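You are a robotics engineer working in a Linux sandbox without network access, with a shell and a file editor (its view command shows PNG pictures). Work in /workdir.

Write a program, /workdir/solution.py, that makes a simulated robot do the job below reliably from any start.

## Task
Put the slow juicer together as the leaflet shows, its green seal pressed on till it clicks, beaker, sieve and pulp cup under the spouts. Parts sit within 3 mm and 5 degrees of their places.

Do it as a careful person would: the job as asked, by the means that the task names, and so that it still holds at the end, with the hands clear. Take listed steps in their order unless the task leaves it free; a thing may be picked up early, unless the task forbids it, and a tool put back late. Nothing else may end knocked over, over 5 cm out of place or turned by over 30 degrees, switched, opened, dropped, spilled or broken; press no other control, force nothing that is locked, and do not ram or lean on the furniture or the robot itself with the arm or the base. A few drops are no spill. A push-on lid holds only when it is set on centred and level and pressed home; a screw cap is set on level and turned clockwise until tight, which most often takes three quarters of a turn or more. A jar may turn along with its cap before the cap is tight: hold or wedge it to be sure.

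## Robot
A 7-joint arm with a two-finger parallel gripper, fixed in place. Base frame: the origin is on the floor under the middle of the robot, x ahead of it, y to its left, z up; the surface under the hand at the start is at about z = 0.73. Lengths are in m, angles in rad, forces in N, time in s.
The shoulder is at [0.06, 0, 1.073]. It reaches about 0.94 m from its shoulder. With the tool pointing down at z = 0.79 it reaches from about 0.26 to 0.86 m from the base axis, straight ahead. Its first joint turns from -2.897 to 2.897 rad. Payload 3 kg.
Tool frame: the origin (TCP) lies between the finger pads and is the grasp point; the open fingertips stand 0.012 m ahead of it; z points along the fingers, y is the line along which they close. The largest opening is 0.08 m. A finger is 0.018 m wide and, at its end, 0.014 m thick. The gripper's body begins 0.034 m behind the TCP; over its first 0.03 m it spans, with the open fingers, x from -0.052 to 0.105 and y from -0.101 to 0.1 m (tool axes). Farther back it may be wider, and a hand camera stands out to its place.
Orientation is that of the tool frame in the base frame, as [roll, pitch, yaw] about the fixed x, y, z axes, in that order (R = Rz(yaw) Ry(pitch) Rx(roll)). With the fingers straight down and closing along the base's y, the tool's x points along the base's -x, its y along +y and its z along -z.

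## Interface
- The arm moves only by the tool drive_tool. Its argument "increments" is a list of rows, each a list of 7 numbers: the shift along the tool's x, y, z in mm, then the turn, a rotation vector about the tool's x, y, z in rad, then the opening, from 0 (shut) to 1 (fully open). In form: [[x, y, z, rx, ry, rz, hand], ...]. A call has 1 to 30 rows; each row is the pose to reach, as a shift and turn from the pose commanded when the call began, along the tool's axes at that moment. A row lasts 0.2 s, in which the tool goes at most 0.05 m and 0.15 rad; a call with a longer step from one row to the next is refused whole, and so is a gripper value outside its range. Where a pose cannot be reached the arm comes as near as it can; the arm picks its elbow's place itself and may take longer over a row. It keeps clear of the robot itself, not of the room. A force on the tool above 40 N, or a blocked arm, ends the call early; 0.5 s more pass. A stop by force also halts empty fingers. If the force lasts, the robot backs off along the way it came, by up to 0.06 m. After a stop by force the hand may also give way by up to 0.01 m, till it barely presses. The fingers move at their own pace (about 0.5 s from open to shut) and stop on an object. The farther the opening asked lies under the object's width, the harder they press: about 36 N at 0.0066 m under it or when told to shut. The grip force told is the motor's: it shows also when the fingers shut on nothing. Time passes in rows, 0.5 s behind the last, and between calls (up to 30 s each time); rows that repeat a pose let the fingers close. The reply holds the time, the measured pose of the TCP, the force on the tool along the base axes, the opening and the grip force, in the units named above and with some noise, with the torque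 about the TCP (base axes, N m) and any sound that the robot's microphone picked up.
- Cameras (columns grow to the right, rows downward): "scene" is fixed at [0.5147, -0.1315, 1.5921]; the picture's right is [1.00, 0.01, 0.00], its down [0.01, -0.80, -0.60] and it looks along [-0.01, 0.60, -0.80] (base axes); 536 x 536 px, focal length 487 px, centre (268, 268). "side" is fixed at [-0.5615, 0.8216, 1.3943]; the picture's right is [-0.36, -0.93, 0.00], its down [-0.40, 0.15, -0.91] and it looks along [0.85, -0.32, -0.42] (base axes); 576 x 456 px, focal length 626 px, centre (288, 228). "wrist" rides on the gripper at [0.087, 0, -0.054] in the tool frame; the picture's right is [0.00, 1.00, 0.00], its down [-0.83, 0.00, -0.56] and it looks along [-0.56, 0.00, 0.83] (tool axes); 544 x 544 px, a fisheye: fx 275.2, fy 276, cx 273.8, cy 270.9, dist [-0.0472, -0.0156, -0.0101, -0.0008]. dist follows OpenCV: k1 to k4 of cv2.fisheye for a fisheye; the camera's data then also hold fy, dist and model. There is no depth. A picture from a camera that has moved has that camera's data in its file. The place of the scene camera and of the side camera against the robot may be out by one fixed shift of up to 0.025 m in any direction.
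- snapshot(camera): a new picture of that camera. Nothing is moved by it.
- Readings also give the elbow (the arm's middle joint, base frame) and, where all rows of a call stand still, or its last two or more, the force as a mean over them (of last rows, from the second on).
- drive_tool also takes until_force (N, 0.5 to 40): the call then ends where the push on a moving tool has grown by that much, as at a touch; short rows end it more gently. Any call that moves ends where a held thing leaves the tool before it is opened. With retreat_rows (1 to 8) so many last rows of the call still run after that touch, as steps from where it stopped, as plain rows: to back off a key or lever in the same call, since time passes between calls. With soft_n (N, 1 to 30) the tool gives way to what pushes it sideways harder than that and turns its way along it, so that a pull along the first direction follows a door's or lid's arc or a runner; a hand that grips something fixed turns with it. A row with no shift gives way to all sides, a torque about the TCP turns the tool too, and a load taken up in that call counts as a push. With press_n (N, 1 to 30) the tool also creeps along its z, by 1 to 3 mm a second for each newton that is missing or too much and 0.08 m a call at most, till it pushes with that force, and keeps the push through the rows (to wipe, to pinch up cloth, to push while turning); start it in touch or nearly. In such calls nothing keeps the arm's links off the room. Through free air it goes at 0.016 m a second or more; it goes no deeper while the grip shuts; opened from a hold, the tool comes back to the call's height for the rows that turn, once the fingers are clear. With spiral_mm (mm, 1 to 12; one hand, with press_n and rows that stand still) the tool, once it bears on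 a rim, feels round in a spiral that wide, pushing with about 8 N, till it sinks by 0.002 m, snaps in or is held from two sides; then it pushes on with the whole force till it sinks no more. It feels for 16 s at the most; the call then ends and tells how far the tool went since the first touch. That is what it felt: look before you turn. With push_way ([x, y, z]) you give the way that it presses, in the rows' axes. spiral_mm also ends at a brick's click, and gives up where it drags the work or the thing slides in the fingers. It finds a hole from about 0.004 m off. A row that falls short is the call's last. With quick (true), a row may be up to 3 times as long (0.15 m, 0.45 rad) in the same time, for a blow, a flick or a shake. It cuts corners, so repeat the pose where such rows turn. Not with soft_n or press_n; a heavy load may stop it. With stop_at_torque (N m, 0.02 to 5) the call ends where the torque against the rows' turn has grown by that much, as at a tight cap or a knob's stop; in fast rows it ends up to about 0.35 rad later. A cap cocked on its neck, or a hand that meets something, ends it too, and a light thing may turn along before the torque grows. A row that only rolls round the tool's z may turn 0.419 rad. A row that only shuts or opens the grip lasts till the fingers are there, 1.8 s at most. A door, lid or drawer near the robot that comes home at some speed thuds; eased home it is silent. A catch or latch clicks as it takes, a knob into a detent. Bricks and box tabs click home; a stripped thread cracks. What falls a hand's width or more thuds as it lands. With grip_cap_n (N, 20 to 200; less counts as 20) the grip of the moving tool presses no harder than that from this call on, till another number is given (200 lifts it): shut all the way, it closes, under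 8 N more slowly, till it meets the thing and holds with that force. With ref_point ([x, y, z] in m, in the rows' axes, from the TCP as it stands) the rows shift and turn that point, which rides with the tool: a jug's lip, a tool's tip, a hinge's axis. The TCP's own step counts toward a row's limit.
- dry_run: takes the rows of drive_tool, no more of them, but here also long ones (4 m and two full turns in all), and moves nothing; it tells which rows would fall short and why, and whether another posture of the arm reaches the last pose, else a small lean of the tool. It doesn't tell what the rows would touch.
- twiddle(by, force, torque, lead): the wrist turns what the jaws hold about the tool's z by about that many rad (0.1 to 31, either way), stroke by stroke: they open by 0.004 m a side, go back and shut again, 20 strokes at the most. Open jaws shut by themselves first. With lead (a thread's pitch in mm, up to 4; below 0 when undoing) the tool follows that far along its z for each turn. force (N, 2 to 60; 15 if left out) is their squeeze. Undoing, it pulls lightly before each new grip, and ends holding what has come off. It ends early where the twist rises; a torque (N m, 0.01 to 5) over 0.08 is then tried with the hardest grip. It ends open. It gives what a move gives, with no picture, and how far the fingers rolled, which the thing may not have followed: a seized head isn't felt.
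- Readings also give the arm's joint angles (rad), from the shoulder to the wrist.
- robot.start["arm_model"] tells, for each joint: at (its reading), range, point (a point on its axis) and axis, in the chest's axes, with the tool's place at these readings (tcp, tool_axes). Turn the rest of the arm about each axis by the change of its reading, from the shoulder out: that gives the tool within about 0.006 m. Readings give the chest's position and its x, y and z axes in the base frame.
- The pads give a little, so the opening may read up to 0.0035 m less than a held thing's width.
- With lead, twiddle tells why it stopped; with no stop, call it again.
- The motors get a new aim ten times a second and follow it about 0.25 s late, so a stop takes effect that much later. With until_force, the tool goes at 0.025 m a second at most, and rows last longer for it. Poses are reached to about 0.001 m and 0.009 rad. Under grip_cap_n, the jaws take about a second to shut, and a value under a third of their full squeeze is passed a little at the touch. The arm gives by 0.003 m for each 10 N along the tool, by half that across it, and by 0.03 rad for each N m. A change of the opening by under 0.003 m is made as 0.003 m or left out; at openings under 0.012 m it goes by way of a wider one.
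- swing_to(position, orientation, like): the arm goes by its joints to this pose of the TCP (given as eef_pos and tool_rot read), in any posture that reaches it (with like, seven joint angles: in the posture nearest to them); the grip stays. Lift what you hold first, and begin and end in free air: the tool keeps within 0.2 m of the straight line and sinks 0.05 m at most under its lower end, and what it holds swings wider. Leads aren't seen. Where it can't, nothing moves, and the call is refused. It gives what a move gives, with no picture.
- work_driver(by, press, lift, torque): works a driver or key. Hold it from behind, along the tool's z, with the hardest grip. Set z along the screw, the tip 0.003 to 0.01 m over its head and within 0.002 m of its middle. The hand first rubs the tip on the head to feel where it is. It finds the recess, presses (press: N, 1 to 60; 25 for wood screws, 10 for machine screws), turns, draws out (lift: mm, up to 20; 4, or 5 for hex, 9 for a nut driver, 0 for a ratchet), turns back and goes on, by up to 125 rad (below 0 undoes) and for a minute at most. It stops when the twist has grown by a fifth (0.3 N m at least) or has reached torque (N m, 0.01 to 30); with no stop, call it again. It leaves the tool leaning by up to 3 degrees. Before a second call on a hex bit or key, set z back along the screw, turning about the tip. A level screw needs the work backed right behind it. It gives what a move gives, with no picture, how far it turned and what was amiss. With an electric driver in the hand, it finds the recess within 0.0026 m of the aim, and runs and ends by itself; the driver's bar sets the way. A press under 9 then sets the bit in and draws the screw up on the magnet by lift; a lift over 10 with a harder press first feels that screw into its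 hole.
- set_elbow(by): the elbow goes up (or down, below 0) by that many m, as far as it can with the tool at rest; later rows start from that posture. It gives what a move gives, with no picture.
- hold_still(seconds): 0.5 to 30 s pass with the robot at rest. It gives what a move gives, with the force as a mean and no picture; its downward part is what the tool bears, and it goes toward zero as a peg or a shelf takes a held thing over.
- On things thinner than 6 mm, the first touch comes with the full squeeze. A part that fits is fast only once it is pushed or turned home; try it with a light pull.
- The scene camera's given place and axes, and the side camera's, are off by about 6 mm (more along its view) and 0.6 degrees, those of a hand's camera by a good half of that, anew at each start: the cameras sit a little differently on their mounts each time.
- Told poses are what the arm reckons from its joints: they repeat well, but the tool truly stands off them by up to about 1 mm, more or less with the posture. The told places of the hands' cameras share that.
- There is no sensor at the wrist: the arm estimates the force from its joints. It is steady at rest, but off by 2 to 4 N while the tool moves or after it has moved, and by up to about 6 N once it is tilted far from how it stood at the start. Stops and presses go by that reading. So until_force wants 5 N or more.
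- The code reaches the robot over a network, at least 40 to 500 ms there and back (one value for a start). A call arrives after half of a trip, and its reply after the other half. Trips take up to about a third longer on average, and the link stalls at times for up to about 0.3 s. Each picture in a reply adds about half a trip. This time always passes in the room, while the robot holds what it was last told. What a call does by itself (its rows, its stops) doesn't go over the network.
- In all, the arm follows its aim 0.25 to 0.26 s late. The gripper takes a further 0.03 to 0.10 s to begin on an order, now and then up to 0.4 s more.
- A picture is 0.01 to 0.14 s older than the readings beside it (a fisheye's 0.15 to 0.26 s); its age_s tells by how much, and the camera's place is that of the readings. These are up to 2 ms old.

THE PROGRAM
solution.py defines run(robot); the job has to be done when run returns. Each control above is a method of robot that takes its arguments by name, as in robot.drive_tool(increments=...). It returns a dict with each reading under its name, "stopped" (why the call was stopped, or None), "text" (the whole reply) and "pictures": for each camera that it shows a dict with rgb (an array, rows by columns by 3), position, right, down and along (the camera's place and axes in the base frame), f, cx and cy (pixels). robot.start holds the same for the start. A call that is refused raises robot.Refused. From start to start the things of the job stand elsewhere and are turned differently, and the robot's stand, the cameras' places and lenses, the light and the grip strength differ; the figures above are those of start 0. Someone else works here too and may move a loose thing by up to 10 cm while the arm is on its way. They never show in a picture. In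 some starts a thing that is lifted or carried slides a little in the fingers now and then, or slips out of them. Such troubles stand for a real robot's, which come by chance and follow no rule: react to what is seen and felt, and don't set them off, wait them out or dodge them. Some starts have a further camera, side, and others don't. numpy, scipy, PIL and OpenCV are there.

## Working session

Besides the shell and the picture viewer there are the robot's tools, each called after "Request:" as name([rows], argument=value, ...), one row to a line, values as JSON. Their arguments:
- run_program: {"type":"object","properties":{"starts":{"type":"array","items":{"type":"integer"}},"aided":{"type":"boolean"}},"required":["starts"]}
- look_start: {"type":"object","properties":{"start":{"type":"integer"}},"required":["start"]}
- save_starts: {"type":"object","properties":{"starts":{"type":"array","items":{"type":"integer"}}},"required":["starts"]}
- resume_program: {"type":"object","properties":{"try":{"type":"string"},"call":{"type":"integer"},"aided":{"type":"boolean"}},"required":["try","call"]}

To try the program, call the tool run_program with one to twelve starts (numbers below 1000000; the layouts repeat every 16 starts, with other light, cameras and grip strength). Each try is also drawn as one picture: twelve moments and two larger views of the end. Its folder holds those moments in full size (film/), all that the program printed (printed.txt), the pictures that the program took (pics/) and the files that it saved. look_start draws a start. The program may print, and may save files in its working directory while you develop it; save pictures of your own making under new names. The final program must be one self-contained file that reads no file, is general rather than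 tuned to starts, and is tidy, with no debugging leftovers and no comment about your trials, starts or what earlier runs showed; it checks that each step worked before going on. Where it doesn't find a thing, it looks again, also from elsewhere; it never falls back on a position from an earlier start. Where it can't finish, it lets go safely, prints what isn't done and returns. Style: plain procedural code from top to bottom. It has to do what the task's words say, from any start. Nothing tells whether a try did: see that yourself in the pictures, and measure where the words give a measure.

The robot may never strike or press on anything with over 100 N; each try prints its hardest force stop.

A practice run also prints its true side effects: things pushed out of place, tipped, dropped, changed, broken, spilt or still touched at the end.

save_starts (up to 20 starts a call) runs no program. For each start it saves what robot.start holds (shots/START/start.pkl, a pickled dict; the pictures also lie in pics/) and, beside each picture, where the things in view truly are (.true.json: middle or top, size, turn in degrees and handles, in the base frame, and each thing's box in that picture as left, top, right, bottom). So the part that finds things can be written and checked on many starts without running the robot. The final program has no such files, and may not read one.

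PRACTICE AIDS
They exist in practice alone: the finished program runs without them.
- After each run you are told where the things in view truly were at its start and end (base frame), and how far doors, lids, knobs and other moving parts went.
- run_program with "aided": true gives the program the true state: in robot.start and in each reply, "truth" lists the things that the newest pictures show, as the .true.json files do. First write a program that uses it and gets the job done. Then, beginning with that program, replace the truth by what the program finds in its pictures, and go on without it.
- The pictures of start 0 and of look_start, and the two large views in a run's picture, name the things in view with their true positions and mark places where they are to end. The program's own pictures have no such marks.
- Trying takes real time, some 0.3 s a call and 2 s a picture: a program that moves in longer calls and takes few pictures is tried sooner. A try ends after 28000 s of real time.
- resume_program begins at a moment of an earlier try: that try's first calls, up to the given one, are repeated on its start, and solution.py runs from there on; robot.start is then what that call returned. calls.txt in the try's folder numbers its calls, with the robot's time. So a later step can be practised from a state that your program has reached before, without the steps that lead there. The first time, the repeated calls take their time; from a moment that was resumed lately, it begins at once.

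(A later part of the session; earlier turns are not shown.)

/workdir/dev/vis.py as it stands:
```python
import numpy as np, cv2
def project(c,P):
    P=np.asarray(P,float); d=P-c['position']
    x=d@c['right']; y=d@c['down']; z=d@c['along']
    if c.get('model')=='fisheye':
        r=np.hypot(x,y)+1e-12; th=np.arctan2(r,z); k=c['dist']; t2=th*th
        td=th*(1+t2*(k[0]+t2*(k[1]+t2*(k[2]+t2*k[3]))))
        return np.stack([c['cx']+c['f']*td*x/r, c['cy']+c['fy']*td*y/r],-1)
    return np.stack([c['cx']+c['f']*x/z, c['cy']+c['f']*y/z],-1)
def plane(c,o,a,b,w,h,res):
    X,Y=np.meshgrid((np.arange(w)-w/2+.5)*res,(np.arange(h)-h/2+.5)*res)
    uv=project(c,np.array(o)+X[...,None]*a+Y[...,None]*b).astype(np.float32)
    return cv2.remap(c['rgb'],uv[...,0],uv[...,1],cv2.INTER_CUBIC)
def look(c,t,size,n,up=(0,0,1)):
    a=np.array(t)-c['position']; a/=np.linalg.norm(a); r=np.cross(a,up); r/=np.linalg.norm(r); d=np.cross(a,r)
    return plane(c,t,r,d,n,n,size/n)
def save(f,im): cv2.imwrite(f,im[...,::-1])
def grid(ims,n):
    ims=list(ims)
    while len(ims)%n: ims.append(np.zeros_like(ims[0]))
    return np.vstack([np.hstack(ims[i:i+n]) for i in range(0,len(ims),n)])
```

```bash
cd /workdir; cat dev/p3.py; cat dev/dbg.py dev/e_main.py; cat sm.sh lg.sh callat.sh
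```

```text
# ---------------------------------------------------------------- knowing where the parts are
# Places to look from, in metres to the right of the motor and behind it.
STATIONS = ((-0.26, -0.03), (0, -0.03), (0.26, -0.03), (0.36, -0.12), (0.13, 0.1), (-0.13, 0.1), (-0.36, -0.12))


def view_pose(target, heading, lean, distance):
    axes = hand_axes(heading, lean)
    return target - distance * axes[:, 2], axes


def overview(place):
    """A picture from high above a place."""
    place = unit(place * (1, 1, 0)) * max(np.hypot(*place[:2]), 0.35) + (TABLE + 0.35) * Z
    travel(within_reach((place, hand_axes(bearing(place), np.radians(-15)))))
    return look()


def calibrate():
    """Measure the motor and the wrist camera's mount together, from views all round."""
    TAG[0] = "calibrate"  # DEV
    foot, views = STATE["parts"]["motor"][0], []
    for roll, lean, distance in ((-80, 0, 0.08), (-30, -25, 0.14), (0, 0, 0.08), (45, 20, 0.15), (90, 0, 0.08),
                                 (120, -25, 0.14), (170, 0, 0.08)):
        tool = view_pose(foot + 0.125 * Z, bearing(foot) + np.radians(roll), np.radians(lean), distance)
        if np.isfinite(tool_cost(tool, WIDEST, columns())):
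            travel(tool)
            views.append(look())
    STATE["mount"] = np.zeros(6)
    STATE["parts"]["motor"], support = fit_pose(
        SHAPES["motor"], views, STATE["parts"]["motor"], (0.01, 0.01, 0.0003, 0, 0, 0.1), (12, 9, 6, 4, 3, 2, 2, 2),
        mount_sigma=(0.005, 0.005, 0.005, 0.01, 0.01, 0.01))
    print("   motor", err("motor"), round(support, 2), len(views), STATE["mount"] * 1000)  # DEV
    return support > 0.6


def find_motor(name):
    """Find the motor where the scene camera suggests, or else by looking round."""
    scene = make_view(STATE["robot"].snapshot(camera="scene")["pictures"]["scene"])
    guesses = [place for score, place in likely_places(name, CUES[name], [scene], 0.4 * X, 0.7) if score > 0.52]
    guesses += [turn(angle * Z) @ STATE["tool"][0] for angle in (0, -0.5, -1.0, -1.5)]
    TAG[0] = "first"  # DEV
    if not any(find(name, [overview(place)], place, 0.25) and calibrate() for place in guesses):
        raise Setback("it was not found")


def survey(names):
    """Look over the whole table until the named parts are found."""
    TAG[0] = "survey"  # DEV
    foot, axes = STATE["parts"]["motor"]
    views = []
    for station in STATIONS:
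        views.append(overview(foot + axes @ (*station, 0)))
        if len(views) == 3 and "edge" not in STATE:
            STATE["edge"] = back_edge(views)
            print("   edge", (STATE["edge"][0] - foot) @ axes)  # DEV
        if len(views) >= 3:
            names = [name for name in names if not find(name, views, foot, 0.6)]
            if not names:
                return
    print("   NOT FOUND", names)  # DEV


def locate(name):
    """Look again where a loose part and its neighbours are, since they may have been moved."""
    TAG[0] = "locate " + name  # DEV
    if name in STATE["parts"]:
        place = STATE["parts"][name][0]
        view = overview(place)
        for other, (spot, _) in list(STATE["parts"].items()):
            if other not in STATE["fitted"] and np.linalg.norm(spot - place) < 0.25:
                DBG.clear()  # DEV
                found = find(other, [view], spot, 0.13)
                if not found or np.linalg.norm(spot - STATE["parts"][other][0]) > 0.008: print("   LOCATE", other, found, ((STATE["parts"][other][0] - spot) * 1000).round(), err(other), [(round(d[1], 2), round(d[2], 2)) for d in DBG])  # DEV
                if other == name and found:
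                    STATE["rims"] = tray_rims(name, view)
                elif other == name:
                    del STATE["parts"][name]
    if name not in STATE["parts"]:
        survey([name])
    if name not in STATE["parts"]:
        raise Setback("it was not found")


def neighbours(name):
    """The parts that may hide a given one."""
    near = [(SHAPES[other], pose) for other, pose in STATE["parts"].items()
            if other != name and np.linalg.norm(pose[0] - STATE["parts"][name][0]) < 0.2]
    if STATE["held"]:
        near.append((SHAPES[STATE["held"]], compose(STATE["tool"], STATE["grip"])))
    return near


def close_views(name, headings, gap):
    """Pictures from a gap above a part, with the hand turned about as the headings ask."""
    (place, axes), views = STATE["parts"][name], []
    top = place + max(column[1] for column in SHAPES[name]["bulk"]) * MM * Z
    for wanted in headings:
        tools = [view_pose(top, wanted + aside, lean, gap + more) for aside in np.radians([0, 30, -30, 60, -60, 180])
                 for lean in np.radians([0, 20, -20]) for more in (0, 0.05)]
        travel(cheapest([(tool_cost(tool, WIDEST, columns()) + 0.01 * k, tool) for k, tool in enumerate(tools)]))
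        views.append(look())
    return views


def measure_grip():
    """See where the held part really sits in the fingers; it may have slid or turned."""
    view, name, tool = look(), STATE["held"], STATE["tool"]
    squash = np.diag([1, min(1, STATE["width"] / 0.034) if name == "seal" else 1, 1])
    guess = compose(tool, (STATE["grip"][0], squash @ STATE["grip"][1]))
    sigma = (0.0005 if name == "seal" else 0.002, 0.0005, 0.002, 0.02, 0.06, 0.04)
    guesses = [shifted(guess, -slide * MM * Z) for slide in (0, 4, 8)]
    guesses += [(guess[0], turn(spin * Z) @ guess[1]) for spin in np.radians([2.5, -2.5]) if "boxes" in SHAPES[name]]
    fits = [fit_pose(SHAPES[name], [view], pose, sigma, (6, 4, 3, 2, 2), tool[0], tool[1]) for pose in guesses]
    pose, support = fits[np.argmax([fit[1] - 0.04 * (k > 0) for k, fit in enumerate(fits)])]
    place, axes = compose(inverse(tool), pose)
    before = STATE["grip"]  # DEV
    STATE["grip"] = place, Rotation.from_matrix(np.linalg.inv(squash) @ axes).as_matrix()
    print("   grip", name, (STATE["grip"][0] * 1000).round(1), "moved", ((STATE["grip"][0] - before[0]) * 1000).round(1), np.degrees(turn_between(before[1], STATE["grip"][1])).round(1), [round(float(f[1]), 2) for f in fits], in_hand(name))  # DEV
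    return support


import pickle, os
np.set_printoptions(precision=4, suppress=True, linewidth=200)
NAMES={'motor':'juicer motor','beaker':'juice beaker','cup':'pulp cup','sieve':'froth sieve','bowl':'juicer bowl','stopper':'spout stopper','seal':'green seal','frame':'wiper frame','strainer':'juicer strainer','auger':'auger','lid':'chute lid','pusher':'fruit pusher'}
OFFS={'motor':14.2,'bowl':-4.1,'lid':-5.5}
LOG=[]; DBG=[]; PICS=[]; SEEN=[]; TRUTH={}; TAG=['']
def keep(reply):
    c=dict(reply['pictures']['wrist']); c.update(tool=STATE['tool'],width=STATE['width'],name=TAG[0],truth=reply.get('truth'),mount=STATE['mount'].copy(),parts=dict(STATE['parts']),held=STATE['held'],grip=STATE.get('grip'))
    PICS.append(c); note_truth(reply)
def note_truth(reply):
    SEEN[:]=[t['name'] for t in reply.get('truth') or []]
    for t in reply.get('truth') or []: TRUTH[t['name']]=t
def true_pose(n):
    t=TRUTH[NAMES[n]]; R=turn(np.radians(t['yaw'])*Z)
    return np.array([*t['centre'][:2],t['foot_top_z'][0]])+R@Y*OFFS.get(n,0)*MM,R
def show(*names):
    for n in names:
        t=TRUTH.get(NAMES[n]) if NAMES[n] in SEEN else None; print('      truth',n,t and (t['centre'],t['yaw'],t['tilt'],t['foot_top_z']))
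def st(label=''):
    r=STATE['reply']; print('  ',label,'t',r['time'],'p',r['eef_pos'],'F',r['contact_force'],'w',r['grip_width'],r['grip_force'])
def pp(pose): return f"{pose[0]*1000} tilt {np.degrees(tipping(Z,pose[1][:,2])[:2]).round(1)} yaw {np.degrees(bearing(pose[1][:,0])):.1f}"
def dump(): pickle.dump(PICS,open('pics.pkl','wb'))
def mark(label):
    print('MARK',label,STATE['reply']['time'])
    pickle.dump(({k:v for k,v in STATE.items() if k not in('robot','reply')},TRUTH),open(f'state_{label}.pkl','wb'))
def restore(robot,blob):
    s,t=pickle.loads(blob); STATE.update(s); TRUTH.update(t); STATE['robot']=robot
def err(n):
    if NAMES[n] not in TRUTH or n not in STATE['parts']: return ''
    t=true_pose(n); p=STATE['parts'][n]
    return f"err {((p[0]-t[0])*1000).round(1)}"+(f" {np.degrees(turn_between(t[1],p[1])[2]):.1f}d" if 'boxes' in SHAPES[n] else '')+('' if is_upright(p) else ' LYING')

def in_hand(n):
    if NAMES[n] not in SEEN: return ''
    tool=STATE['tool']; return f"true {((true_pose(n)[0]-tool[0])@tool[1]*1000).round(1)} tilt {TRUTH[NAMES[n]]['tilt']}"
def foot_at(label,side):
    t=STATE['tool']; f=(t[0]+t[1]@STATE['grip'][0]-STATE['parts']['bowl'][0])*1000
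    print(f"      {label} t {STATE['reply']['time']} side {np.degrees(bearing(side)):.0f} e {-f@side:.1f} lat {f@np.cross(Z,side):.1f} z {f[2]:.1f} F {STATE['reply']['contact_force']}")

import builtins, traceback
QUIET=[]
def print(*a,**k):
    if QUIET: builtins.print(*a,**k,file=QUIET[0],flush=True)
    else: builtins.print(*a,**k)
STATE.update(mount=np.zeros(6), parts={}, vacated=[], rims=np.zeros((0,4)), tried=[], fitted=["motor"], held=None, clicks=0)


whole_run=run
def run(robot):
    QUIET.append(open('log.txt','w'))
    try:
        if 'BLOB' in globals():
            restore(robot,BLOB); read(robot.start)
            for name in ORDER:
                if name not in STATE['fitted']: install(name)
                elif name==STATE['fitted'][-1] and name in METHODS and AGAIN: persist(METHODS[name][2], name)
            stand_down()
        else: whole_run(robot)
        builtins.print('END',STATE['fitted'][-1])
    except Exception as e:
        print(traceback.format_exc()); builtins.print('FAILED',STATE['fitted'][-1],repr(e))
    finally:
        dump()
#!/bin/bash
# sm.sh run-prefix : incidents
cd /workdir; for r in runs/$1*; do echo "== $r"; grep -E "^[a-z]+: |  stop |SHORT|MET|NOT |Stopped|make room|thud|Error" $r/log.txt | grep -v "^torque" | sed 's/stopped in row//; s/; the commanded pose is now the measured one//; s/  */ /g' | cut -c1-130 | uniq -c | sed 's/^ *1 //; s/^ *//'; done
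#!/bin/bash
# lg.sh run from-pattern [n] : compact log
grep -v "^      truth\|^MARK\|^  File\|^    [a-z^~]" runs/$1/log.txt | sed -n "/$2/,\$p" | head -${3:-60} | sed 's/  */ /g; s/\[ /[/g; s/ \]/]/g; s/, /,/g' | cut -c1-${4:-190}
#!/bin/bash
# callat.sh run label : call number of a mark
t=$(grep "^MARK $2 " /workdir/runs/$1/log.txt | tail -1 | cut -d' ' -f3); grep -E "[ =]$t( |s|$|:)" /workdir/runs/$1/calls.txt | cut -c1-120
```

```bash
cd /workdir; cat dev/p4.py
```

```text
# ---------------------------------------------------------------- taking a part
# spot: where the TCP goes, in the part's frame; jaws: opening on the way in, opening asked, width held (mm)
GRIPS = {
    "beaker": dict(spot=(0, 0, 78), jaws=(80, 0, 71)),
    "cup": dict(spot=(0, 0, 78), jaws=(80, 0, 71)),
    "sieve": dict(spot=(0, 0, 25), jaws=(80, 0, 73)),
    "bowl": dict(spot=(54.5, 0, 66), jaws=(30, 0, 3)),
    "stopper": dict(spot=(0, 0, 24), jaws=(36, 0, 17)),
    "seal": dict(spot=(0, 0, 14.5), jaws=(41, 23, 23)),
    "frame": dict(spot=(0, 0, 59), jaws=(46, 80, 65)),
    "strainer": dict(spot=(0, 0, 65), jaws=(34, 80, 50)),
    "auger": dict(spot=(0, 0, 73), jaws=(40, 0, 19.5)),
    "lid": dict(spot=(0, -16, 86), jaws=(64, 0, 42)),
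    "pusher": dict(spot=(0, 0, 78), jaws=(64, 0, 43)),
}
HEADINGS = np.radians(np.arange(0, 360, 10))


def is_plumb(tool):
    return tool[1][2, 2] < -0.998


def toward_back():
    return bearing(STATE["parts"]["motor"][1][:, 1])


def ground_under(name, pose):
    return pose[0] - (0 if is_upright(pose) else girth(name)) * Z


def footing(name):
    """Radius of the ground that a part stands on."""
    return 34 * MM if name == "strainer" else girth(name)


def grip_pose(name, heading, lean):
    """The tool's pose that takes a part, with the fingertips just clear of the ground."""
    place, axes = pose = STATE["parts"][name]
    tool = place + axes @ GRIPS[name]["spot"] * MM, hand_axes(heading, lean)
    lowest = ground_under(name, pose)[2] + (2 + 12 * np.cos(lean) + 9 * abs(np.sin(lean))) * MM
    return at_height(tool, max(tool[0][2], lowest))


def ways_to_take(name, without=None):
    """The headings and leans of the hand that can take a part where it is, with their costs."""
    way_in, _, width = GRIPS[name]["jaws"]
    cylinders, opening, axes = columns(skip=[name, without]), max(way_in, width) * MM, STATE["parts"][name][1]
    liked = bearing(axes[:, 1]) if "boxes" in SHAPES[name] else toward_back()
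    if not is_upright(STATE["parts"][name]):
        ways = [(bearing(axes[:, 2]), np.radians(-32)), (bearing(-axes[:, 2]), np.radians(20))]
    elif name in ("seal", "stopper"):
        ways = [(heading, lean) for heading in np.radians(np.arange(0, 360, 3)) for lean in np.radians(np.arange(-48, 22, 3))]
    else:
        headings = (liked, liked + np.pi) if name == "bowl" else HEADINGS
        ways = [(heading, lean) for heading in headings for lean in np.radians([0, -10, 10, -20, 20])]
    options = []
    for heading, lean in ways:
        tool = grip_pose(name, heading, lean)
        cost = tool_cost(tool, opening, cylinders)
        if np.isfinite(cost):
            cost += 0.1 * abs(wrap(heading - liked)) + 2 * (name == "seal" and lean != 0)
            fingers = np.vstack([finger_points(tool, gap * MM) for gap in (way_in, width)])
            cost += 6 * np.clip(1 - gap_to(STATE["rims"], fingers) / (5 * MM), 0, 1)
            cost += sum(np.cos(heading - tried) ** 8 for tried in STATE["tried"])
        options.append((cost, (heading, lean)))
    return options


def is_held():
    """Whether the opening, and for the soft seal also the force, suit the part that should be in the fingers."""
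    name = STATE["held"]
    if name == "seal":
        return STATE["reply"]["grip_force"] > SEAL_SPRING and STATE["width"] > 0.018
    return abs(STATE["width"] / MM - GRIPS[name]["jaws"][2]) < 2.5


def check_hold():
    if not is_held():
        st("NOT HELD")  # DEV
        raise Setback("it is not between the fingers")


def close_in(name):
    """Come above a part and measure it from there, anew where it is not as expected; gives the pose that takes it."""
    TAG[0] = "take " + name  # DEV
    for _ in range(3):
        heading, lean = cheapest(ways_to_take(name))
        STATE["opening"], (place, axes) = WIDEST, STATE["parts"][name]
        travel(within_reach(shifted(grip_pose(name, heading, lean), 0.05 * Z)))
        DBG.clear()  # DEV
        found = find(name, [look()], place, 0.03)
        print("   take", name, np.degrees([heading, lean]).round(), err(name), [(round(d[1], 2), round(d[2], 2)) for d in DBG])  # DEV
        now = STATE["parts"][name]
        if np.linalg.norm(now[0] - place) < 0.012 and now[1][:, 2] @ axes[:, 2] > 0.97:
            STATE["tried"].append(heading)
            if not found:
                raise Setback("it is no longer where it was")
            return grip_pose(name, heading, lean)
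    raise Setback("the looks at it do not agree")


def take(name):
    way_in, asked, _ = np.array(GRIPS[name]["jaws"]) * MM
    tool = close_in(name)
    STATE["opening"] = way_in
    settle(shifted(tool, 0.025 * Z), within=0.5 * MM)
    move(tool)
    set_jaws(asked, 200 if name == "auger" else 30)
    st("gripped " + name)  # DEV
    pose = STATE["parts"].pop(name)
    STATE["vacated"].append((footing(name), ground_under(name, pose)))
    STATE["held"], STATE["stance"], STATE["grip"] = name, pose, compose(inverse(STATE["tool"]), pose)
    check_hold()
    move(within_reach(shifted(STATE["tool"], 0.03 * Z)))
    check_hold()
    STATE["tried"] = []


def let_go():
    """Open the fingers where they are and draw them out."""
    name = STATE["held"]
    STATE["parts"][name], STATE["held"] = compose(STATE["tool"], STATE["grip"]), None
    set_jaws(GRIPS[name]["jaws"][0] * MM)
    move(within_reach(shifted(STATE["tool"], 0.06 * Z)))


# ---------------------------------------------------------------- placing a part
# The part that carries it, its foot in that part's frame, and the depth to which it goes in (mm).
HOMES = {"beaker": ("motor", SEAT["beaker"], 5), "cup": ("motor", SEAT["cup"], 5), "sieve": ("beaker", (0, 0, 66), 18),
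         "bowl": ("motor", (0, 0, 122), 44), "stopper": ("bowl", (-66, -46, 27), 10), "seal": ("bowl", (0, 0, 11), 25),
         "frame": ("bowl", (0, 0, 10), 66), "strainer": ("bowl", (0, 0, 10), 66), "auger": ("bowl", (0, 0, 10), 66),
         "lid": ("bowl", (0, 0, 69), 18), "pusher": ("lid", (0, -16, 29), 67)}
INSIDE = ("seal", "frame", "strainer", "auger")
ROUND = [turn(angle * Z) @ X for angle in np.radians([0, 180, 120, 300, 60, 240])]


def home(name):
    host, offset, _ = HOMES[name]
    return compose(STATE["parts"][host], (np.array(offset) * MM, np.eye(3)))


def tool_for(target):
    return compose(target, inverse(STATE["grip"]))


def ways_to_put(target, skip=()):
    """The turns of the held part at a target that the hand can manage, with their costs."""
    cylinders, options = columns(skip), []
    for spin in [0] if "boxes" in SHAPES[STATE["held"]] else HEADINGS:
        pose = target[0], turn(spin * Z) @ target[1]
        tool = tool_for(pose)
        cost = tool_cost(tool, STATE["width"] + 0.008, cylinders) + 0.1 * abs(wrap(as_numbers(tool)[6] - toward_back()))
        options.append((cost, pose))
    return options


def cost_to_take(name, without=None):
    return min(cost for cost, _ in ways_to_take(name, without))


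def set_down(room_for=None):
    """Set the held part down as it was, on a handy place that a part has left free, leaving room to take another."""
    name, stance, cylinders, options = STATE["held"], STATE["stance"], columns(), []
    for radius, ground in STATE["vacated"]:
        if radius >= footing(name) and gap_to(cylinders, ground[None]) > girth(name) - 5 * MM:
            STATE["parts"][name] = target = ground + stance[0] - ground_under(name, stance), stance[1]
            extra = min(cost_to_take(name), 10) + (cost_to_take(room_for) if room_for else 0)
            del STATE["parts"][name]
            options += [(cost + extra, pose) for cost, pose in ways_to_put(target)]
    tool = tool_for(cheapest(options))
    travel(within_reach(shifted(tool, 0.015 * Z)))
    move(shifted(tool, 0.01 * Z))
    feel(-0.016 * Z)
    st(f"set down {name} high by {(STATE['tool'][0][2] - tool[0][2]) * 1000:.1f}")  # DEV
    let_go()


def bring_over(name):
    """Carry the held part above its place and measure it there; gives the tool's pose that puts it home."""
    TAG[0] = "put " + name  # DEV
    target = cheapest(ways_to_put(home(name), ("motor", "bowl", *INSIDE) if name in INSIDE else ()))
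    travel(shifted(tool_for(target), (HOMES[name][2] + 15) * MM * Z))
    check_hold()
    if measure_grip() < 0.3:
        raise Setback("it does not sit right in the fingers")
    return tool_for(target)


def lower(tool, depth, slack):
    """Lower the held part to a pose of the tool; where it catches, try it a little turned or shifted."""
    place, axes = compose(tool, STATE["grip"])
    if "boxes" in SHAPES[STATE["held"]]:
        tries = [(place, turn(spin * Z) @ axes) for spin in np.radians([0, 1.5, -1.5, 3, -3])]
        tries += [(place + 1.4 * MM * way, axes) for way in ROUND]
    else:
        tries = [(place, axes)] + [(place + radius * MM * way, axes) for radius in (1.2, 2.4) for way in ROUND]
    lift = depth + 4 * MM
    for target in tries:
        settle(shifted(tool_for(target), lift * Z), STATE["grip"][0])
        touched = feel(-(lift + 5 * MM) * Z, step=4 * MM)
        high = STATE["tool"][0][2] - tool[0][2]
        st(f"down {STATE['held']} {((target[0] - place)[:2] * 1000).round(1)} {np.degrees(turn_between(axes, target[1])[2]):.1f}: high by {high * 1000:.1f}")  # DEV
        if not touched:
            raise Setback("there is nothing under it")
        if high < slack:
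            return
        lift = high + 4 * MM
    raise Setback("it does not go in")


def put_plain(name):
    lower(bring_over(name), HOMES[name][2] * MM, (2.2 if name in SEAT else 3.5) * MM)
    let_go()


def sits_right(name):
    """Look at a part's place and tell whether the part is in it."""
    TAG[0] = "inspect " + name  # DEV
    STATE["opening"], target = WIDEST, home(name)
    STATE["parts"][name] = target
    headings = (toward_back() + np.pi / 2, toward_back()) if name in ("bowl", "lid") else (as_numbers(STATE["tool"])[6],)
    views = close_views(name, headings, 0.04)
    (place, axes), support = fit_pose(SHAPES[name], views, target, (0.002, 0.002, 0.002, 0.03, 0.03, 0.03), (6, 4, 3, 2, 2),
                                      others=neighbours(name))
    spin = wrap(bearing(axes[:, 0]) - bearing(target[1][:, 0]))
    print("   inspect", name, ((place - target[0]) * 1000).round(1), np.degrees(turn_between(target[1], axes)).round(1), round(support, 2), err(name)); show(name)  # DEV
    STATE["parts"][name] = np.r_[place[:2], target[0][2]], turn(spin * Z) @ target[1]
    return support > 0.4 and np.linalg.norm(place - target[0]) < 4 * MM and np.linalg.norm(tipping(Z, axes[:, 2])) < 0.09


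def press(force, deepest=0.0, drift=np.zeros(3), steps=1):
    """Press down in short steps, drifting sideways over so many of them, until the force, a depth or a click."""
    (place, axes), clicks = STATE["tool"], STATE["clicks"]
    for step in range(1, 16):
        sink = 2 * MM * (STATE["reply"]["contact_force"][2] < force)
        aim = np.r_[(place + drift * min(1, step / steps))[:2], STATE["tool"][0][2] - sink]
        stopped = send([(aim, axes)] * 3)
        LOG.append(f"{(STATE['tool'][0][2] - place[2]) * 1000:.1f}@{STATE['reply']['contact_force'][2]:.0f}")  # DEV
        if stopped or STATE["clicks"] > clicks or STATE["tool"][0][2] < deepest:
            break
        if step >= steps and STATE["reply"]["contact_force"][2] > force:
            break
    print("      press", " ".join(LOG)); LOG.clear()  # DEV


def unload():
    send([shifted(STATE["tool"], 0.012 * Z)] * 3)


# ---------------------------------------------------------------- the stopper
STOPPER_HEAD = dict(body=[(0, 8), (8.8, 8), (8.8, 20.6), (7.5, 22), (0, 22)])
BOWL_GIVE = 2.3 * MM  # so far the socket moves outward as the bowl tips under a push


def outward():
    return unit((home("stopper")[0] - STATE["parts"]["bowl"][0]) * (1, 1, 0))


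def put_stopper(name):
    tool = bring_over(name)
    lower(tool, HOMES[name][2] * MM, 8 * MM)
    press(12, tool[0][2] - 2 * MM, BOWL_GIVE * outward(), 4)
    let_go()


def see_stopper(name):
    """Measure the stopper from two sides and tell whether it is in its socket."""
    TAG[0] = "see stopper"  # DEV
    STATE["opening"], STATE["parts"][name] = WIDEST, home(name)
    views = close_views(name, bearing(-outward()) + np.radians([-50, 50]), 0.05)
    STATE["parts"][name], support = fit_pose(STOPPER_HEAD, views, home(name), (0.003, 0.003, 0.002, 0.3, 0.3, 0),
                                             (8, 6, 4, 3, 2, 2), home(name)[0] + 15 * MM * Z)
    pose = STATE["parts"][name]  # DEV
    print("   stopper", ((pose[0] - home("stopper")[0]) * 1000).round(1), "lean", np.degrees(pose[1][:2, 2]).round(1), round(support, 2)); show("stopper")  # DEV
    return support > 0.55


def push_stopper_home(name):
    """Press the stopper with the shut fingertips, drawing it upright, until it sits."""
    for attempt in range(4):
        place, axes = STATE["parts"][name]
        STATE["opening"] = 0
        travel((place + 22 * MM * axes[:, 2] + 20 * MM * Z, hand_axes(bearing(-outward()))))
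        feel(-14 * MM * Z)
        press(18 + 3 * attempt, drift=BOWL_GIVE / 2 * outward() - 0.02 * axes[:, 2], steps=6)
        unload()
        if not see_stopper(name):
            raise Setback("it has left its socket")
        place, axes = STATE["parts"][name]
        if place[2] < home(name)[0][2] + (0.8 + 0.2 * attempt) * MM and axes[2, 2] > np.cos(np.radians(6 + attempt)):
            return
    raise Setback("it does not go home")


# ---------------------------------------------------------------- the seal
HUB = dict(body=[(0, 10), (11, 10), (11, 22), (6, 22), (6, 34), (0, 34)])
ROCKING = ((0, 1), (0, 2), (0, 3), (1.5, 2), (1.5, 0.5), (0, 1), (-1.5, 0.5), (-1.5, 2), (0, 1.5), (0, 0), (0, -1.5), (0, 0))


def put_seal(name):
    """Pass the seal down the shaft as far as the hand fits into the bowl, and let it drop onto the hub."""
    tool = bring_over(name)
    lowest = STATE["parts"]["bowl"][0][2] + 0.042
    settle(at_height(tool, lowest + 0.011))
    feel(-0.011 * Z)
    st("seal down")  # DEV
    if STATE["tool"][0][2] > lowest + 0.004:
        raise Setback("it does not go onto the shaft")
    let_go()


def see_seal(name):
    """Measure the seal from two sides and tell whether it is round the shaft, level or cocked."""
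    TAG[0] = "see seal"  # DEV
    bowl, fits = STATE["parts"]["bowl"], []
    STATE["opening"] = WIDEST
    views = close_views("bowl", (toward_back() + np.pi / 2, toward_back()), 0.02)
    for tilt, height, aside, count in ((0, 12, 0, 1), (12, 18, 2, 8), (25, 18, 0, 8), (0, 22, 3, 6)):
        for way in (turn(angle * Z) @ X for angle in np.arange(count) * 2 * np.pi / count):
            guess = bowl[0] + (height * Z + aside * way) * MM, turn(np.radians(tilt) * np.cross(Z, way))
            fits.append(fit_pose(SHAPES[name], views, guess, (0.002, 0.002, 0.002, 0.15, 0.15, 0), (4, 3, 2, 2), others=[(HUB, bowl)]))
    STATE["parts"][name], support = max(fits, key=lambda fit: fit[1])
    pose = STATE["parts"][name]  # DEV
    print("   seal", ((pose[0] - bowl[0]) * 1000).round(1), "tilt", np.degrees(np.arccos(pose[1][2, 2])).round(1), "high", np.degrees(bearing(-pose[1][:, 2])).round(), round(support, 2)); show("seal")  # DEV
    return support > 0.55


def auger_over_hub(side):
    """The tool's pose that holds the auger off the hub's middle, so that its skirt lies over one side of the seal."""
    foot = STATE["parts"]["bowl"][0] - 0.012 * side + 0.038 * Z
    tools = [(foot - axes @ STATE["grip"][0], axes) for axes in (hand_axes(bearing(side) + k * np.pi / 2) for k in (1, -1))]
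    return min(tools, key=lambda tool: abs(wrist_roll(tool)))


def work_seal(side, force):
    """Draw the auger's skirt across the hub, which levels a cocked seal, till it sinks onto the seal; then press and rock."""
    travel(shifted(auger_over_hub(side), 0.045 * Z))
    if measure_grip() < 0.3:
        raise Setback("the auger does not sit right in the fingers")
    tool, clicks = auger_over_hub(side), STATE["clicks"]
    hub_top = STATE["parts"]["bowl"][0][2] + 0.022 + STATE["grip"][0][2]
    settle(tool, STATE["grip"][0], 0.5 * MM)
    feel(-0.022 * Z)
    foot_at("touch", side)  # DEV
    press(11, min(hub_top - 0.7 * MM, STATE["tool"][0][2] - 1.4 * MM), 6 * MM * side, 12)
    foot_at("drawn", side)  # DEV
    if STATE["clicks"] == clicks and STATE["tool"][0][2] < hub_top:
        press(force, hub_top - 6 * MM)
        place, axes = STATE["tool"]
        foot = place + axes @ STATE["grip"][0]
        leans = [turn(np.radians(a * side + b * np.cross(Z, side))) @ axes for a, b in ROCKING for _ in range(2)]
        if STATE["clicks"] == clicks:
            send([(foot - lean @ STATE["grip"][0], lean) for lean in leans])
        foot_at("rocked", side)  # DEV
    unload()
    move(shifted(tool, 0.045 * Z))


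def click_seal(name):
    """The fingers cannot reach the seal in the bowl, so the auger's skirt presses it on."""
    axes = STATE["parts"][name][1]
    side = unit(-axes[:, 2] * (1, 1, 0)) if axes[2, 2] < np.cos(0.1) else turn(toward_back() * Z) @ Y
    if STATE["clicks"] == 0:
        fetch("auger")
        for attempt in range(6):
            if STATE["clicks"] == 0:
                TAG[0] = "work seal"  # DEV
                work_seal(turn(2.4 * attempt * Z) @ side, min(24 + 3 * attempt, 31))
        set_down()
    if not see_seal(name) or STATE["clicks"] == 0:
        raise Setback("it has not clicked")
    sits_right("bowl")


# ---------------------------------------------------------------- the job
ORDER = ("beaker", "cup", "sieve", "bowl", "stopper", "seal", "frame", "strainer", "auger", "lid", "pusher")
# How a part is put in, how that is checked, and how it is then pressed home.
METHODS = {"stopper": (put_stopper, see_stopper, push_stopper_home), "seal": (put_seal, see_seal, click_seal)}


def make_room(name):
    """Move aside a loose part that keeps the hand from the named one."""
    place, cost = STATE["parts"][name][0], cost_to_take(name)
    near = [other for other, pose in STATE["parts"].items()
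            if cost > 6 and other not in STATE["fitted"] + [name] and np.linalg.norm(pose[0] - place) < 0.35]
    cost_without, other = min(((cost_to_take(name, other), other) for other in near), default=(cost, None))
    if cost_without < cost - 3:
        print("   make room", other, cost, cost_without)  # DEV
        take(other)
        set_down(room_for=name)


def fetch(name):
    locate(name)
    make_room(name)
    take(name)
    if name in ("seal", "auger") and not is_plumb(STATE["tool"]):
        set_down()
        take(name)


def rise():
    """Go slowly up by a hand's breadth, as far as the arm will."""
    start, end = STATE["tool"], within_reach(shifted(STATE["tool"], 0.07 * Z))
    send([(place, start[1]) for place in np.linspace(start[0], end[0], 15)[1:]])


def back_off():
    """Rise clear after a setback, and set down what is still in the hand."""
    if STATE["held"] and not is_held():
        let_go()
    rise()
    if STATE["held"]:
        set_down()


def persist(step, name):
    """Do a step, and begin it anew after a setback."""
    for tries_left in range(4, -1, -1):
        try:
            return step(name)
        except Setback as setback:
            print(f"{name}: {setback}.")
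            back_off()
            if tries_left == 0:
                raise


def place_part(name):
    """Put a part in its place, unless it has already got there."""
    put, is_there, _ = METHODS.get(name, (put_plain, sits_right, None))
    if name in STATE["parts"] and np.linalg.norm((STATE["parts"][name][0] - home(name)[0])[:2]) < 0.03:
        if is_there(name):
            return
        del STATE["parts"][name]
    fetch(name)
    mark(name + "_held")  # DEV
    put(name)
    if not is_there(name):
        raise Setback("it is not in its place")


def install(name):
    STATE["clicks"] = 0
    persist(place_part, name)
    STATE["fitted"].append(name)
    if name in METHODS:
        mark(name + "_in")  # DEV
        persist(METHODS[name][2], name)
    mark(name)  # DEV


def stand_down():
    """End with an empty hand, well above everything."""
    try:
        if STATE["held"]:
            feel(-0.25 * Z, step=0.01)
            let_go()
    except Setback as setback:
        print(f"Letting go: {setback}.")
    rise()
    rise()


def run(robot):
    STATE.update(robot=robot, mount=np.zeros(6), parts={}, rims=np.zeros((0, 4)), vacated=[], fitted=["motor"], tried=[],
                 held=None, clicks=0, opening=WIDEST)
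    read(robot.start)
    to_do = list(ORDER)
    try:
        persist(find_motor, "motor")
        persist(survey, [name for name in CUES if name in ORDER])
        mark("survey")  # DEV
        while to_do:
            install(to_do[0])
            to_do.pop(0)
        print("The juicer is put together.")
    except (Setback, robot.Refused) as trouble:
        print(traceback.format_exc())  # DEV
        print(f"Stopped: {trouble}. Not done: {', '.join(to_do)}.")
    stand_down()
```

```bash
cd /workdir; ./sm.sh 062; ./lg.sh 062_start83 "take strainer" 60 230; cat dev/tk.py
```

```text
== runs/062_start58
stop 241.1 8: the held thing left the tool [0.7422, 0.2573, 0.7895] [0.3, 1.2, -1.6]
sieve: it slipped from the fingers.
make room frame 6.560239023513489 0.5680591939285831
stop 681.2 4: the force on the tool passed its limit at 40 N (the readings are from after the stop) [0.5019, 0.3698, 0.9457] [-0.
== runs/062_start66
bowl: it does not go in.
stop 552.6 2: the held thing left the tool [0.3412, 0.7536, 0.7458] [0.5, 0.5, 0.0]
== runs/062_start78
sieve: it is no longer where it was.
== runs/062_start81
stop 305.2 5: the held thing left the tool [0.2884, 0.4789, 0.9971] [2.9, -0.1, 0.3]
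bowl: it slipped from the fingers.
5 stopper: there is no room for the hand.
Stopped: there is no room for the hand. Not done: stopper, seal, frame, strainer, auger, lid, pusher.
== runs/062_start83
SHORT [0.461 0.4155 0.9546] [0.4626 0.4163 0.9628] time: 382.5
stop 455.9 3: the held thing left the tool [0.5319, 0.6853, 0.7472] [-0.1, -0.6, 2.7]
== runs/062_start84
pusher: it is no longer where it was.
== runs/062_start88
SHORT [0.4585 0.4202 0.9574] [0.4627 0.4187 0.9645] time: 431.5
== runs/062_start89
== runs/062_start90
make room frame 6.56656891841001 1.078115924151777
stop 560.8 1: the held thing left the tool [0.3134, 0.6961, 0.7489] [-1.2, 0.0, 3.2]
== runs/062_start91
make room strainer inf 8.097692075374836
== runs/062_start94
cup: it is no longer where it was.
stop 311.0 5: the held thing left the tool [0.1801, 0.3737, 1.0067] [0.3, -0.3, 1.4]
bowl: it slipped from the fingers.
2 bowl: there is no room for the hand.
MET t 362.3 p [0.2806, 0.339, 0.8251] F [0.3, 2.9, 4.1] w 0.0294 0.0
bowl: the hand met something.
bowl: there is no room for the hand.
Stopped: there is no room for the hand. Not done: bowl, stopper, seal, frame, strainer, auger, lid, pusher.
== runs/062_start95
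 take strainer [50. 0.] err [0.2 -0. 0.2] [(0.73,0.89),(0.42,0.88)]
 gripped strainer t 720.0 p [0.4298,0.5764,0.799] F [0.1,-1.0,0.2] w 0.0498 0.0
 grip strainer [1.2 -0.2 64.3] moved [0.1 -0.1 -0.5] [-0. -0.6 -0.] [0.7,0.39,0.33] true [1.8 0.2 65.1] tilt 0
 down strainer [0. 0.] 0.0: high by 0.9 t 737.2 p [0.5453,0.4021,0.9274] F [-0.4,-1.9,2.6] w 0.0498 0.1
 inspect strainer [1. 0.1 0.5] [0.4 -0.5 -0.] 0.79 err [-0.2 0.4 0.3]
 take auger [50. 0.] err [0.9 -0.1 -0.] [(0.6,0.58),(0.42,0.58)]
 gripped auger t 765.4 p [0.7705,0.1771,0.8072] F [-0.2,0.8,1.6] w 0.0191 25.3
 grip auger [-0.6 -0.3 73.7] moved [-0.5 0.2 0.5] [-0.2 0.9 -0.] [0.63,0.4,0.35] true [-0.4 -0.2 73.1] tilt 0
 down auger [0. 0.] 0.0: high by 0.2 t 790.3 p [0.5426,0.4007,0.9361] F [-0.9,0.1,1.3] w 0.0191 25.5
 inspect auger [-0.2 0.2 1.4] [0.8 -0.7 -0.] 0.78 err [0.8 0.4 0.3]
 take lid [40. 0.] err [0.2 -0.1 -0.] -0.0d [(0.62,0.77),(0.47,0.41),(0.42,0.76)]
 gripped lid t 817.6 p [0.5909,0.1436,0.8199] F [-0.6,-0.5,0.3] w 0.0419 24.8
 grip lid [-15.7 1.1 85.9] moved [0.1 -0.5 -0.1] [0.1 -0.1 -0.7] [0.59,0.57,0.28,0.59,0.57] true [-16.1 1.1 86.] tilt 0
 down lid [0. 0.] 0.0: high by -1.0 t 834.4 p [0.5318,0.3909,1.0062] F [-0.4,-0.4,-0.5] w 0.0419 25.2
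 inspect lid [0.4 0.5 1.8] [-1.9 -0. -0.8] 0.61 err [-0.4 -2.7 1.3] 0.1d
 take pusher [20. 10.] err [0.2 0.3 -0.] [(0.64,0.78),(0.42,0.77)]
 gripped pusher t 880.8 p [0.8489,0.2127,0.8118] F [0.2,-0.3,1.1] w 0.0429 24.7
 grip pusher [15.4 -0.7 76.2] moved [2.1 -0.4 -0.5] [0.2 1.1 -0.1] [0.69,0.46,0.39] true [13.2 0.2 77.] tilt 0
 down pusher [0. 0.] 0.0: high by 1.7 t 904.9 p [0.5325,0.3921,1.0297] F [-0.5,0.4,1.3] w 0.0429 25.1
 inspect pusher [-0.4 0.6 1.1] [-1.4 -1.7 0.] 0.65 err [1.7 -2.2 -0.7]
The juicer is put together.
import sys,pickle; sys.path.insert(0,'/workdir/dev')
exec(''.join(open(f'/workdir/dev/{f}.py').read() for f in ('p1','p1b','dbg','p2','p3','p4')))
import vis
np.set_printoptions(precision=2,suppress=True,linewidth=200)
U=np.array([1,-1,0])/2**.5; V=np.array([1,1,0])/2**.5
def load(run): return pickle.load(open(f'/workdir/runs/{run}/pics.pkl','rb'))
def mv(c): return make_view(c,c['tool'],c.get('width',0.08))
def crop(v,t,size,n,draw=(),up=None):
    eye=camera(v)[0]; a=unit(t-eye); r=unit(np.cross(a,up if up is not None else Z if abs(a[2])<.995 else V)); d=np.cross(a,r)
    g=(np.arange(n)-n/2+.5)*size/n; P=t+g[None,:,None]*r+g[:,None,None]*d
    im=sample(np.ascontiguousarray(v['rgb']),project(v,P)).copy()
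    for it in draw:
        p=outline(it[0],it[1],v)[0] if isinstance(it,tuple) else it
        q=eye+(p-eye)*(((t-eye)@a)/((p-eye)@a))[:,None]-t
        for x,y in zip(q@r,q@d): cv2.circle(im,(int(round((x/size*n+n/2-.5)*16)),int(round((y/size*n+n/2-.5)*16))),14,(255,0,255),-1,cv2.LINE_AA,4)
    return im
def label(im,s): cv2.putText(im,s,(4,14),0,.45,(0,0,0),3); cv2.putText(im,s,(4,14),0,.45,(255,255,0),1); return im
def sheet(ims,n): vis.save('/tmp/a.png',vis.grid(ims,n))
import os
def pics(lo,tags,hi=999):
    for r in sorted(os.listdir('/workdir/runs')):
        if not os.path.exists(f'/workdir/runs/{r}/pics.pkl') or not lo<=int(r[:3])<=hi: continue
        for c in load(r):
            if any(c['name'].startswith(t) for t in tags):
                TRUTH.clear()
                for t in c['truth'] or []: TRUTH[t['name']]=t
                SEEN[:]=list(TRUTH)
                STATE.update(mount=c['mount'],held=c['held'],tool=c['tool'],width=c['width'],grip=c['grip'],parts=dict(c['parts'])); DBG.clear()
                yield r[:3]+'_'+r.split('start')[1],c
import json
def shot(s,cam='wrist'):
    d=pickle.load(open(f'/workdir/shots/{s}/start.pkl','rb')); TRUTH.clear()
    for cm in ('wrist','side','scene'):
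        for t in json.load(open(f'/workdir/shots/{s}/pics/000_{cm}.true.json'))['things']: TRUTH[t['name']]=t
    STATE['mount']=np.zeros(6); tool=np.array(d['eef_pos']),Rotation.from_euler('xyz',d['tool_rot']).as_matrix()
    return make_view(d['pictures'][cam],tool if cam=='wrist' else None,.08)
SHOTS=list(range(16))+list(range(100,160))
```

```bash
cd /workdir; ls runs/062_start83 runs/062_start83/film | head -50; tail -60 runs/062_start83/calls.txt | cut -c1-200
```

```text
runs/062_start83:
calls.txt
film
film.png
log.txt
pics
pics.pkl
printed.txt
solution.py
state_auger.pkl
state_auger_held.pkl
state_beaker.pkl
state_beaker_held.pkl
state_bowl.pkl
state_bowl_held.pkl
state_cup.pkl
state_cup_held.pkl
state_frame.pkl
state_frame_held.pkl
state_lid.pkl
state_lid_held.pkl
state_pusher.pkl
state_pusher_held.pkl
state_seal.pkl
state_seal_held.pkl
state_seal_in.pkl
state_sieve.pkl
state_sieve_held.pkl
state_stopper.pkl
state_stopper_held.pkl
state_stopper_in.pkl
state_strainer.pkl
state_strainer_held.pkl
state_survey.pkl

runs/062_start83/film:
00_0s.png
01_27s.png
02_49s.png
03_114s.png
04_168s.png
05_212s.png
06_304s.png
07_376s.png
08_525s.png
09_720s.png
10_798s.png
11_921s.png
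424 817.6 s drive_tool
425 820.0 s drive_tool
426 823.2 s drive_tool
427 825.0 s drive_tool
428 826.0 s drive_tool
429 826.1 s snapshot
430 827.8 s drive_tool
431 829.2 s drive_tool
432 830.6 s drive_tool
433 832.0 s drive_tool
434 834.4 s drive_tool
435 836.1 s drive_tool
436 839.8 s drive_tool
437 844.0 s drive_tool
438 845.4 s drive_tool
439 846.4 s drive_tool
440 846.5 s snapshot
441 850.6 s drive_tool
442 851.8 s drive_tool
443 852.8 s drive_tool
444 852.9 s snapshot
445 856.2 s drive_tool
446 858.2 s drive_tool
447 859.2 s drive_tool
448 859.3 s snapshot
449 861.9 s drive_tool
450 863.5 s drive_tool
451 864.5 s drive_tool
452 864.6 s snapshot
453 867.0 s drive_tool
454 868.4 s drive_tool
455 869.8 s drive_tool
456 871.2 s drive_tool
457 872.6 s drive_tool
458 874.0 s drive_tool
459 875.4 s drive_tool
460 876.8 s drive_tool
461 879.0 s drive_tool
462 880.8 s drive_tool
463 883.2 s drive_tool
464 887.3 s drive_tool
465 888.9 s drive_tool
466 889.9 s drive_tool
467 890.0 s snapshot
468 891.7 s drive_tool
469 893.1 s drive_tool
470 894.5 s drive_tool
471 895.9 s drive_tool
472 897.3 s drive_tool
473 898.7 s drive_tool
474 900.1 s drive_tool
475 904.9 s drive_tool
476 906.7 s drive_tool
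477 910.3 s drive_tool
478 911.5 s drive_tool
479 912.7 s drive_tool
480 913.7 s drive_tool
481 913.8 s snapshot
482 917.3 s drive_tool
483 920.7 s drive_tool
```

```bash
cd /workdir; for r in runs/057* runs/058* runs/062*; do echo -n "${r#runs/} "; grep -E "down (frame|strainer|auger|lid|pusher)" $r/log.txt | sed 's/.*down \([a-z]*\).*high by \([-0-9.]*\).*/\1 \2/' | tr '\n' ' '; grep -E "inspect (lid|pusher)" $r/log.txt | sed 's/  */ /g; s/ inspect //; s/err.*//' | tr '\n' ' '; echo; done
```

```text
057_start32 auger -0.2 frame 0.7 strainer 1.8 auger 0.0 lid -0.1 pusher -0.6 lid [ 0.7 -0.2 -0.5] [ 0.1 -0. -0.8] 0.63  pusher [ 0.3 0.6 -0.6] [ 0.6 -0.5 0. ] 0.68  
057_start40 auger 0.4 frame 0.4 strainer 1.3 auger 5.6 auger 6.3 auger 0.9 lid 0.0 pusher -0.5 lid [ 1.1 0.9 -0.4] [ 0. -0.1 -0.8] 0.58  pusher [ 1. -0.8 -0.7] [-0.4 -0.2 0. ] 0.67  
057_start43 strainer 0.4 auger -0.1 frame 0.3 strainer 0.7 auger 0.1 lid 0.1 pusher -0.5 lid [ 1.2 0.9 -0.3] [ 0.2 0. -0.2] 0.53  pusher [-0. 0.4 -0.9] [-0.3 -0. 0. ] 0.65  
057_start44 auger -2.0 frame 0.1 strainer 0.8 auger 0.5 lid 0.6 pusher -0.6 lid [ 0.8 1. -0.3] [ 0.2 0.2 -0.3] 0.6  pusher [ 0. 0.7 -0.7] [ 0.2 0.1 -0. ] 0.65  
057_start49 auger -1.4 frame 0.0 strainer 1.6 auger 0.2 lid 0.5 pusher -0.6 lid [ 0.8 0.5 -0.8] [ 0.2 -0.1 -0.6] 0.59  pusher [ 1.1 -0.4 -0.6] [-1. -0.4 -0. ] 0.67  
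057_start51 auger 0.4 frame 0.6 strainer 0.7 auger 0.3 lid 0.0 pusher -0.6 lid [ 0.8 1. -0.1] [ 0.3 0.2 -0.6] 0.53  pusher [-0.5 -0.4 -0.9] [ 0.6 0.6 -0. ] 0.71  
057_start52 auger 5.7 frame 0.7 strainer 1.2 auger 4.7 auger 4.7 auger 5.7 auger 4.6 auger 5.0 auger 4.1 auger 4.6 auger 4.4 auger 4.7 auger 4.4 auger 5.0 auger 3.5 lid 0.2 pusher -0.5 lid [ 0.6 0.3 -0. ] [ 0.1 -0.1 0.1] 0.56  pusher [ 0.8 -1. -0.9] [-0.8 -0.5 0. ] 0.64  
057_start54 auger -0.9 frame 0.6 strainer 0.9 auger -0.1 lid -0.1 pusher -0.6 lid [ 1. -0.1 -0.4] [-0. -0. 0.2] 0.58  pusher [ 0.3 -0. -0.8] [-0.9 -0.3 -0. ] 0.64  
058_start56 auger -0.7 frame 0.2 strainer 7.3 strainer 8.5 strainer 1.7 auger 0.1 lid 0.2 pusher -0.6 lid [ 1. -0.4 -0.7] [-0.1 0. 0.3] 0.57  pusher [ 0.5 -0.4 -1. ] [ 0.1 -0.4 0. ] 0.67  
058_start57 auger -0.3 frame 0.2 strainer 1.3 auger 0.9 lid 0.9 pusher 0.8 lid [ 1.1 0.8 -0. ] [ 0.2 -0. -0.2] 0.53  pusher [-0.1 -0.9 -0. ] [ 0.1 -0. -0. ] 0.29  pusher [-0.2 -1. 0. ] [-0.2 0. 0. ] 0.25  
058_start58 
058_start63 auger -1.2 frame 0.2 strainer 0.8 auger 1.6 lid 0.2 pusher -0.1 lid [ 1.3 1.1 -0.5] [ 0.1 0.1 -0.2] 0.61  pusher [-0.7 -0.4 -0.8] [ 0.8 1. -0. ] 0.6  
058_start64 auger -0.9 frame 0.4 strainer 0.8 auger 0.3 lid 0.1 pusher -0.7 lid [ 0.7 0.9 -0.3] [0.2 0.1 0.4] 0.53  pusher [-0.6 0. -1.2] [ 0.7 1.1 -0. ] 0.6  
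058_start66 
058_start69 auger 0.5 frame -0.2 strainer 0.4 auger -0.1 lid 0.4 pusher -0.6 lid [-0.3 -1.5 -0.3] [-0.1 0. -0.8] 0.53  pusher [-0.8 -0.1 -0.8] [-0.3 0.6 -0. ] 0.67  
058_start71 
058_start75 strainer 0.6 auger 0.8 frame 0.4 strainer 1.2 auger 0.2 lid -0.2 pusher 0.3 lid [ 0.1 1. -0.2] [ 0.3 -0. -0.4] 0.69  pusher [ 0.4 -1.2 -0.7] [-0.9 -0.4 -0. ] 0.73  
058_start76 auger -0.7 frame -0.2 strainer 1.2 auger 0.4 lid 0.7 pusher -0.6 lid [ 0.7 1. -0.3] [ 0.1 -0.1 -0.2] 0.61  pusher [-0.3 -0. -0.9] [ 0.3 1.3 -0. ] 0.66  
058_start77 auger -0.7 frame 0.0 strainer 0.7 auger 0.3 lid -0.2 pusher -0.8 lid [-1.8 -0.7 -0.3] [0.1 0. 0.2] 0.59  pusher [-0. -0.3 -0.8] [-0.5 -0.3 -0. ] 0.68  
058_start78 auger -1.9 frame 0.7 strainer 1.1 
062_start58 frame 0.0 auger 4.7 frame 0.2 strainer 1.0 auger 1.0 lid -0.1 pusher 0.9 lid [ 0.6 0.3 -0.1] [ 0.2 0.1 -0.7] 0.56  pusher [ 0.4 -1.2 -0.8] [-1. -0.1 -0. ] 0.7  
062_start66 auger 0.2 frame 1.2 strainer 0.8 auger -0.1 lid -0.2 pusher 0.6 lid [-1. -0.4 -0.4] [ 0.1 -0.1 -0.2] 0.66  pusher [ 0.1 -1. -0.6] [-1. -1.2 -0. ] 0.69  
062_start78 auger 0.1 frame 0.8 strainer 1.3 auger -0.1 lid 0.5 pusher -0.3 lid [ 0.9 0.7 -0.2] [ 0.1 -0. -0.3] 0.61  pusher [ 0.6 -0.4 -0.4] [-0.7 -0.2 -0. ] 0.61  
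062_start81 
062_start83 auger -0.9 frame 0.0 strainer 0.9 auger 0.2 lid -1.0 pusher 1.7 lid [0.4 0.5 1.8] [-1.9 -0. -0.8] 0.61  pusher [-0.4 0.6 1.1] [-1.4 -1.7 0. ] 0.65  
062_start84 auger 0.8 frame 0.6 strainer 1.2 auger -0.3 lid -0.1 pusher -0.4 lid [ 0.8 0.4 -0.3] [ 0.2 -0. 0. ] 0.58  pusher [ 0.5 -0.5 -0.9] [-0.5 0.1 0. ] 0.74  
062_start88 auger -0.2 frame 0.4 strainer 1.0 auger 2.5 lid 0.5 pusher 0.0 lid [ 0.9 0.9 -0.2] [0.3 0.1 0.2] 0.6  pusher [ 0.5 0.9 -0.5] [ 0.2 -0.2 -0. ] 0.7  
062_start89 auger -0.0 frame 0.5 strainer 1.4 auger 1.3 lid -0.2 pusher -0.5 lid [ 1. 0.6 -0.3] [ 0.2 0.1 -0.1] 0.53  pusher [-0.7 -0.2 -1.1] [ 0.3 0.2 -0. ] 0.61  
062_start90 frame -0.3 auger 6.6 frame 0.3 strainer 1.1 auger 0.6 lid -0.2 pusher -0.1 lid [ 0.6 0.6 -0.5] [ 0.1 -0. 0.2] 0.63  pusher [ 1. -1.3 -0.6] [-0.6 -0.1 -0. ] 0.73  
062_start91 strainer 0.3 auger 0.7 frame -0.2 strainer 1.0 auger 5.7 auger 6.4 auger 0.6 lid 0.5 pusher -0.4 lid [ 1. 0.5 -0.6] [ 0.1 0.1 -0.7] 0.56  pusher [ 0.1 0.5 -0.5] [-0. 0.3 -0. ] 0.64  
062_start94 
062_start95 auger -0.1 frame -0.2 strainer 0.8 auger 0.5 lid 0.0 pusher -0.6 lid [ 1. 0.9 -0.6] [ 0.3 0. -0.2] 0.58  pusher [ 0.3 0.6 -0.9] [0.1 0.1 0. ] 0.64  
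```

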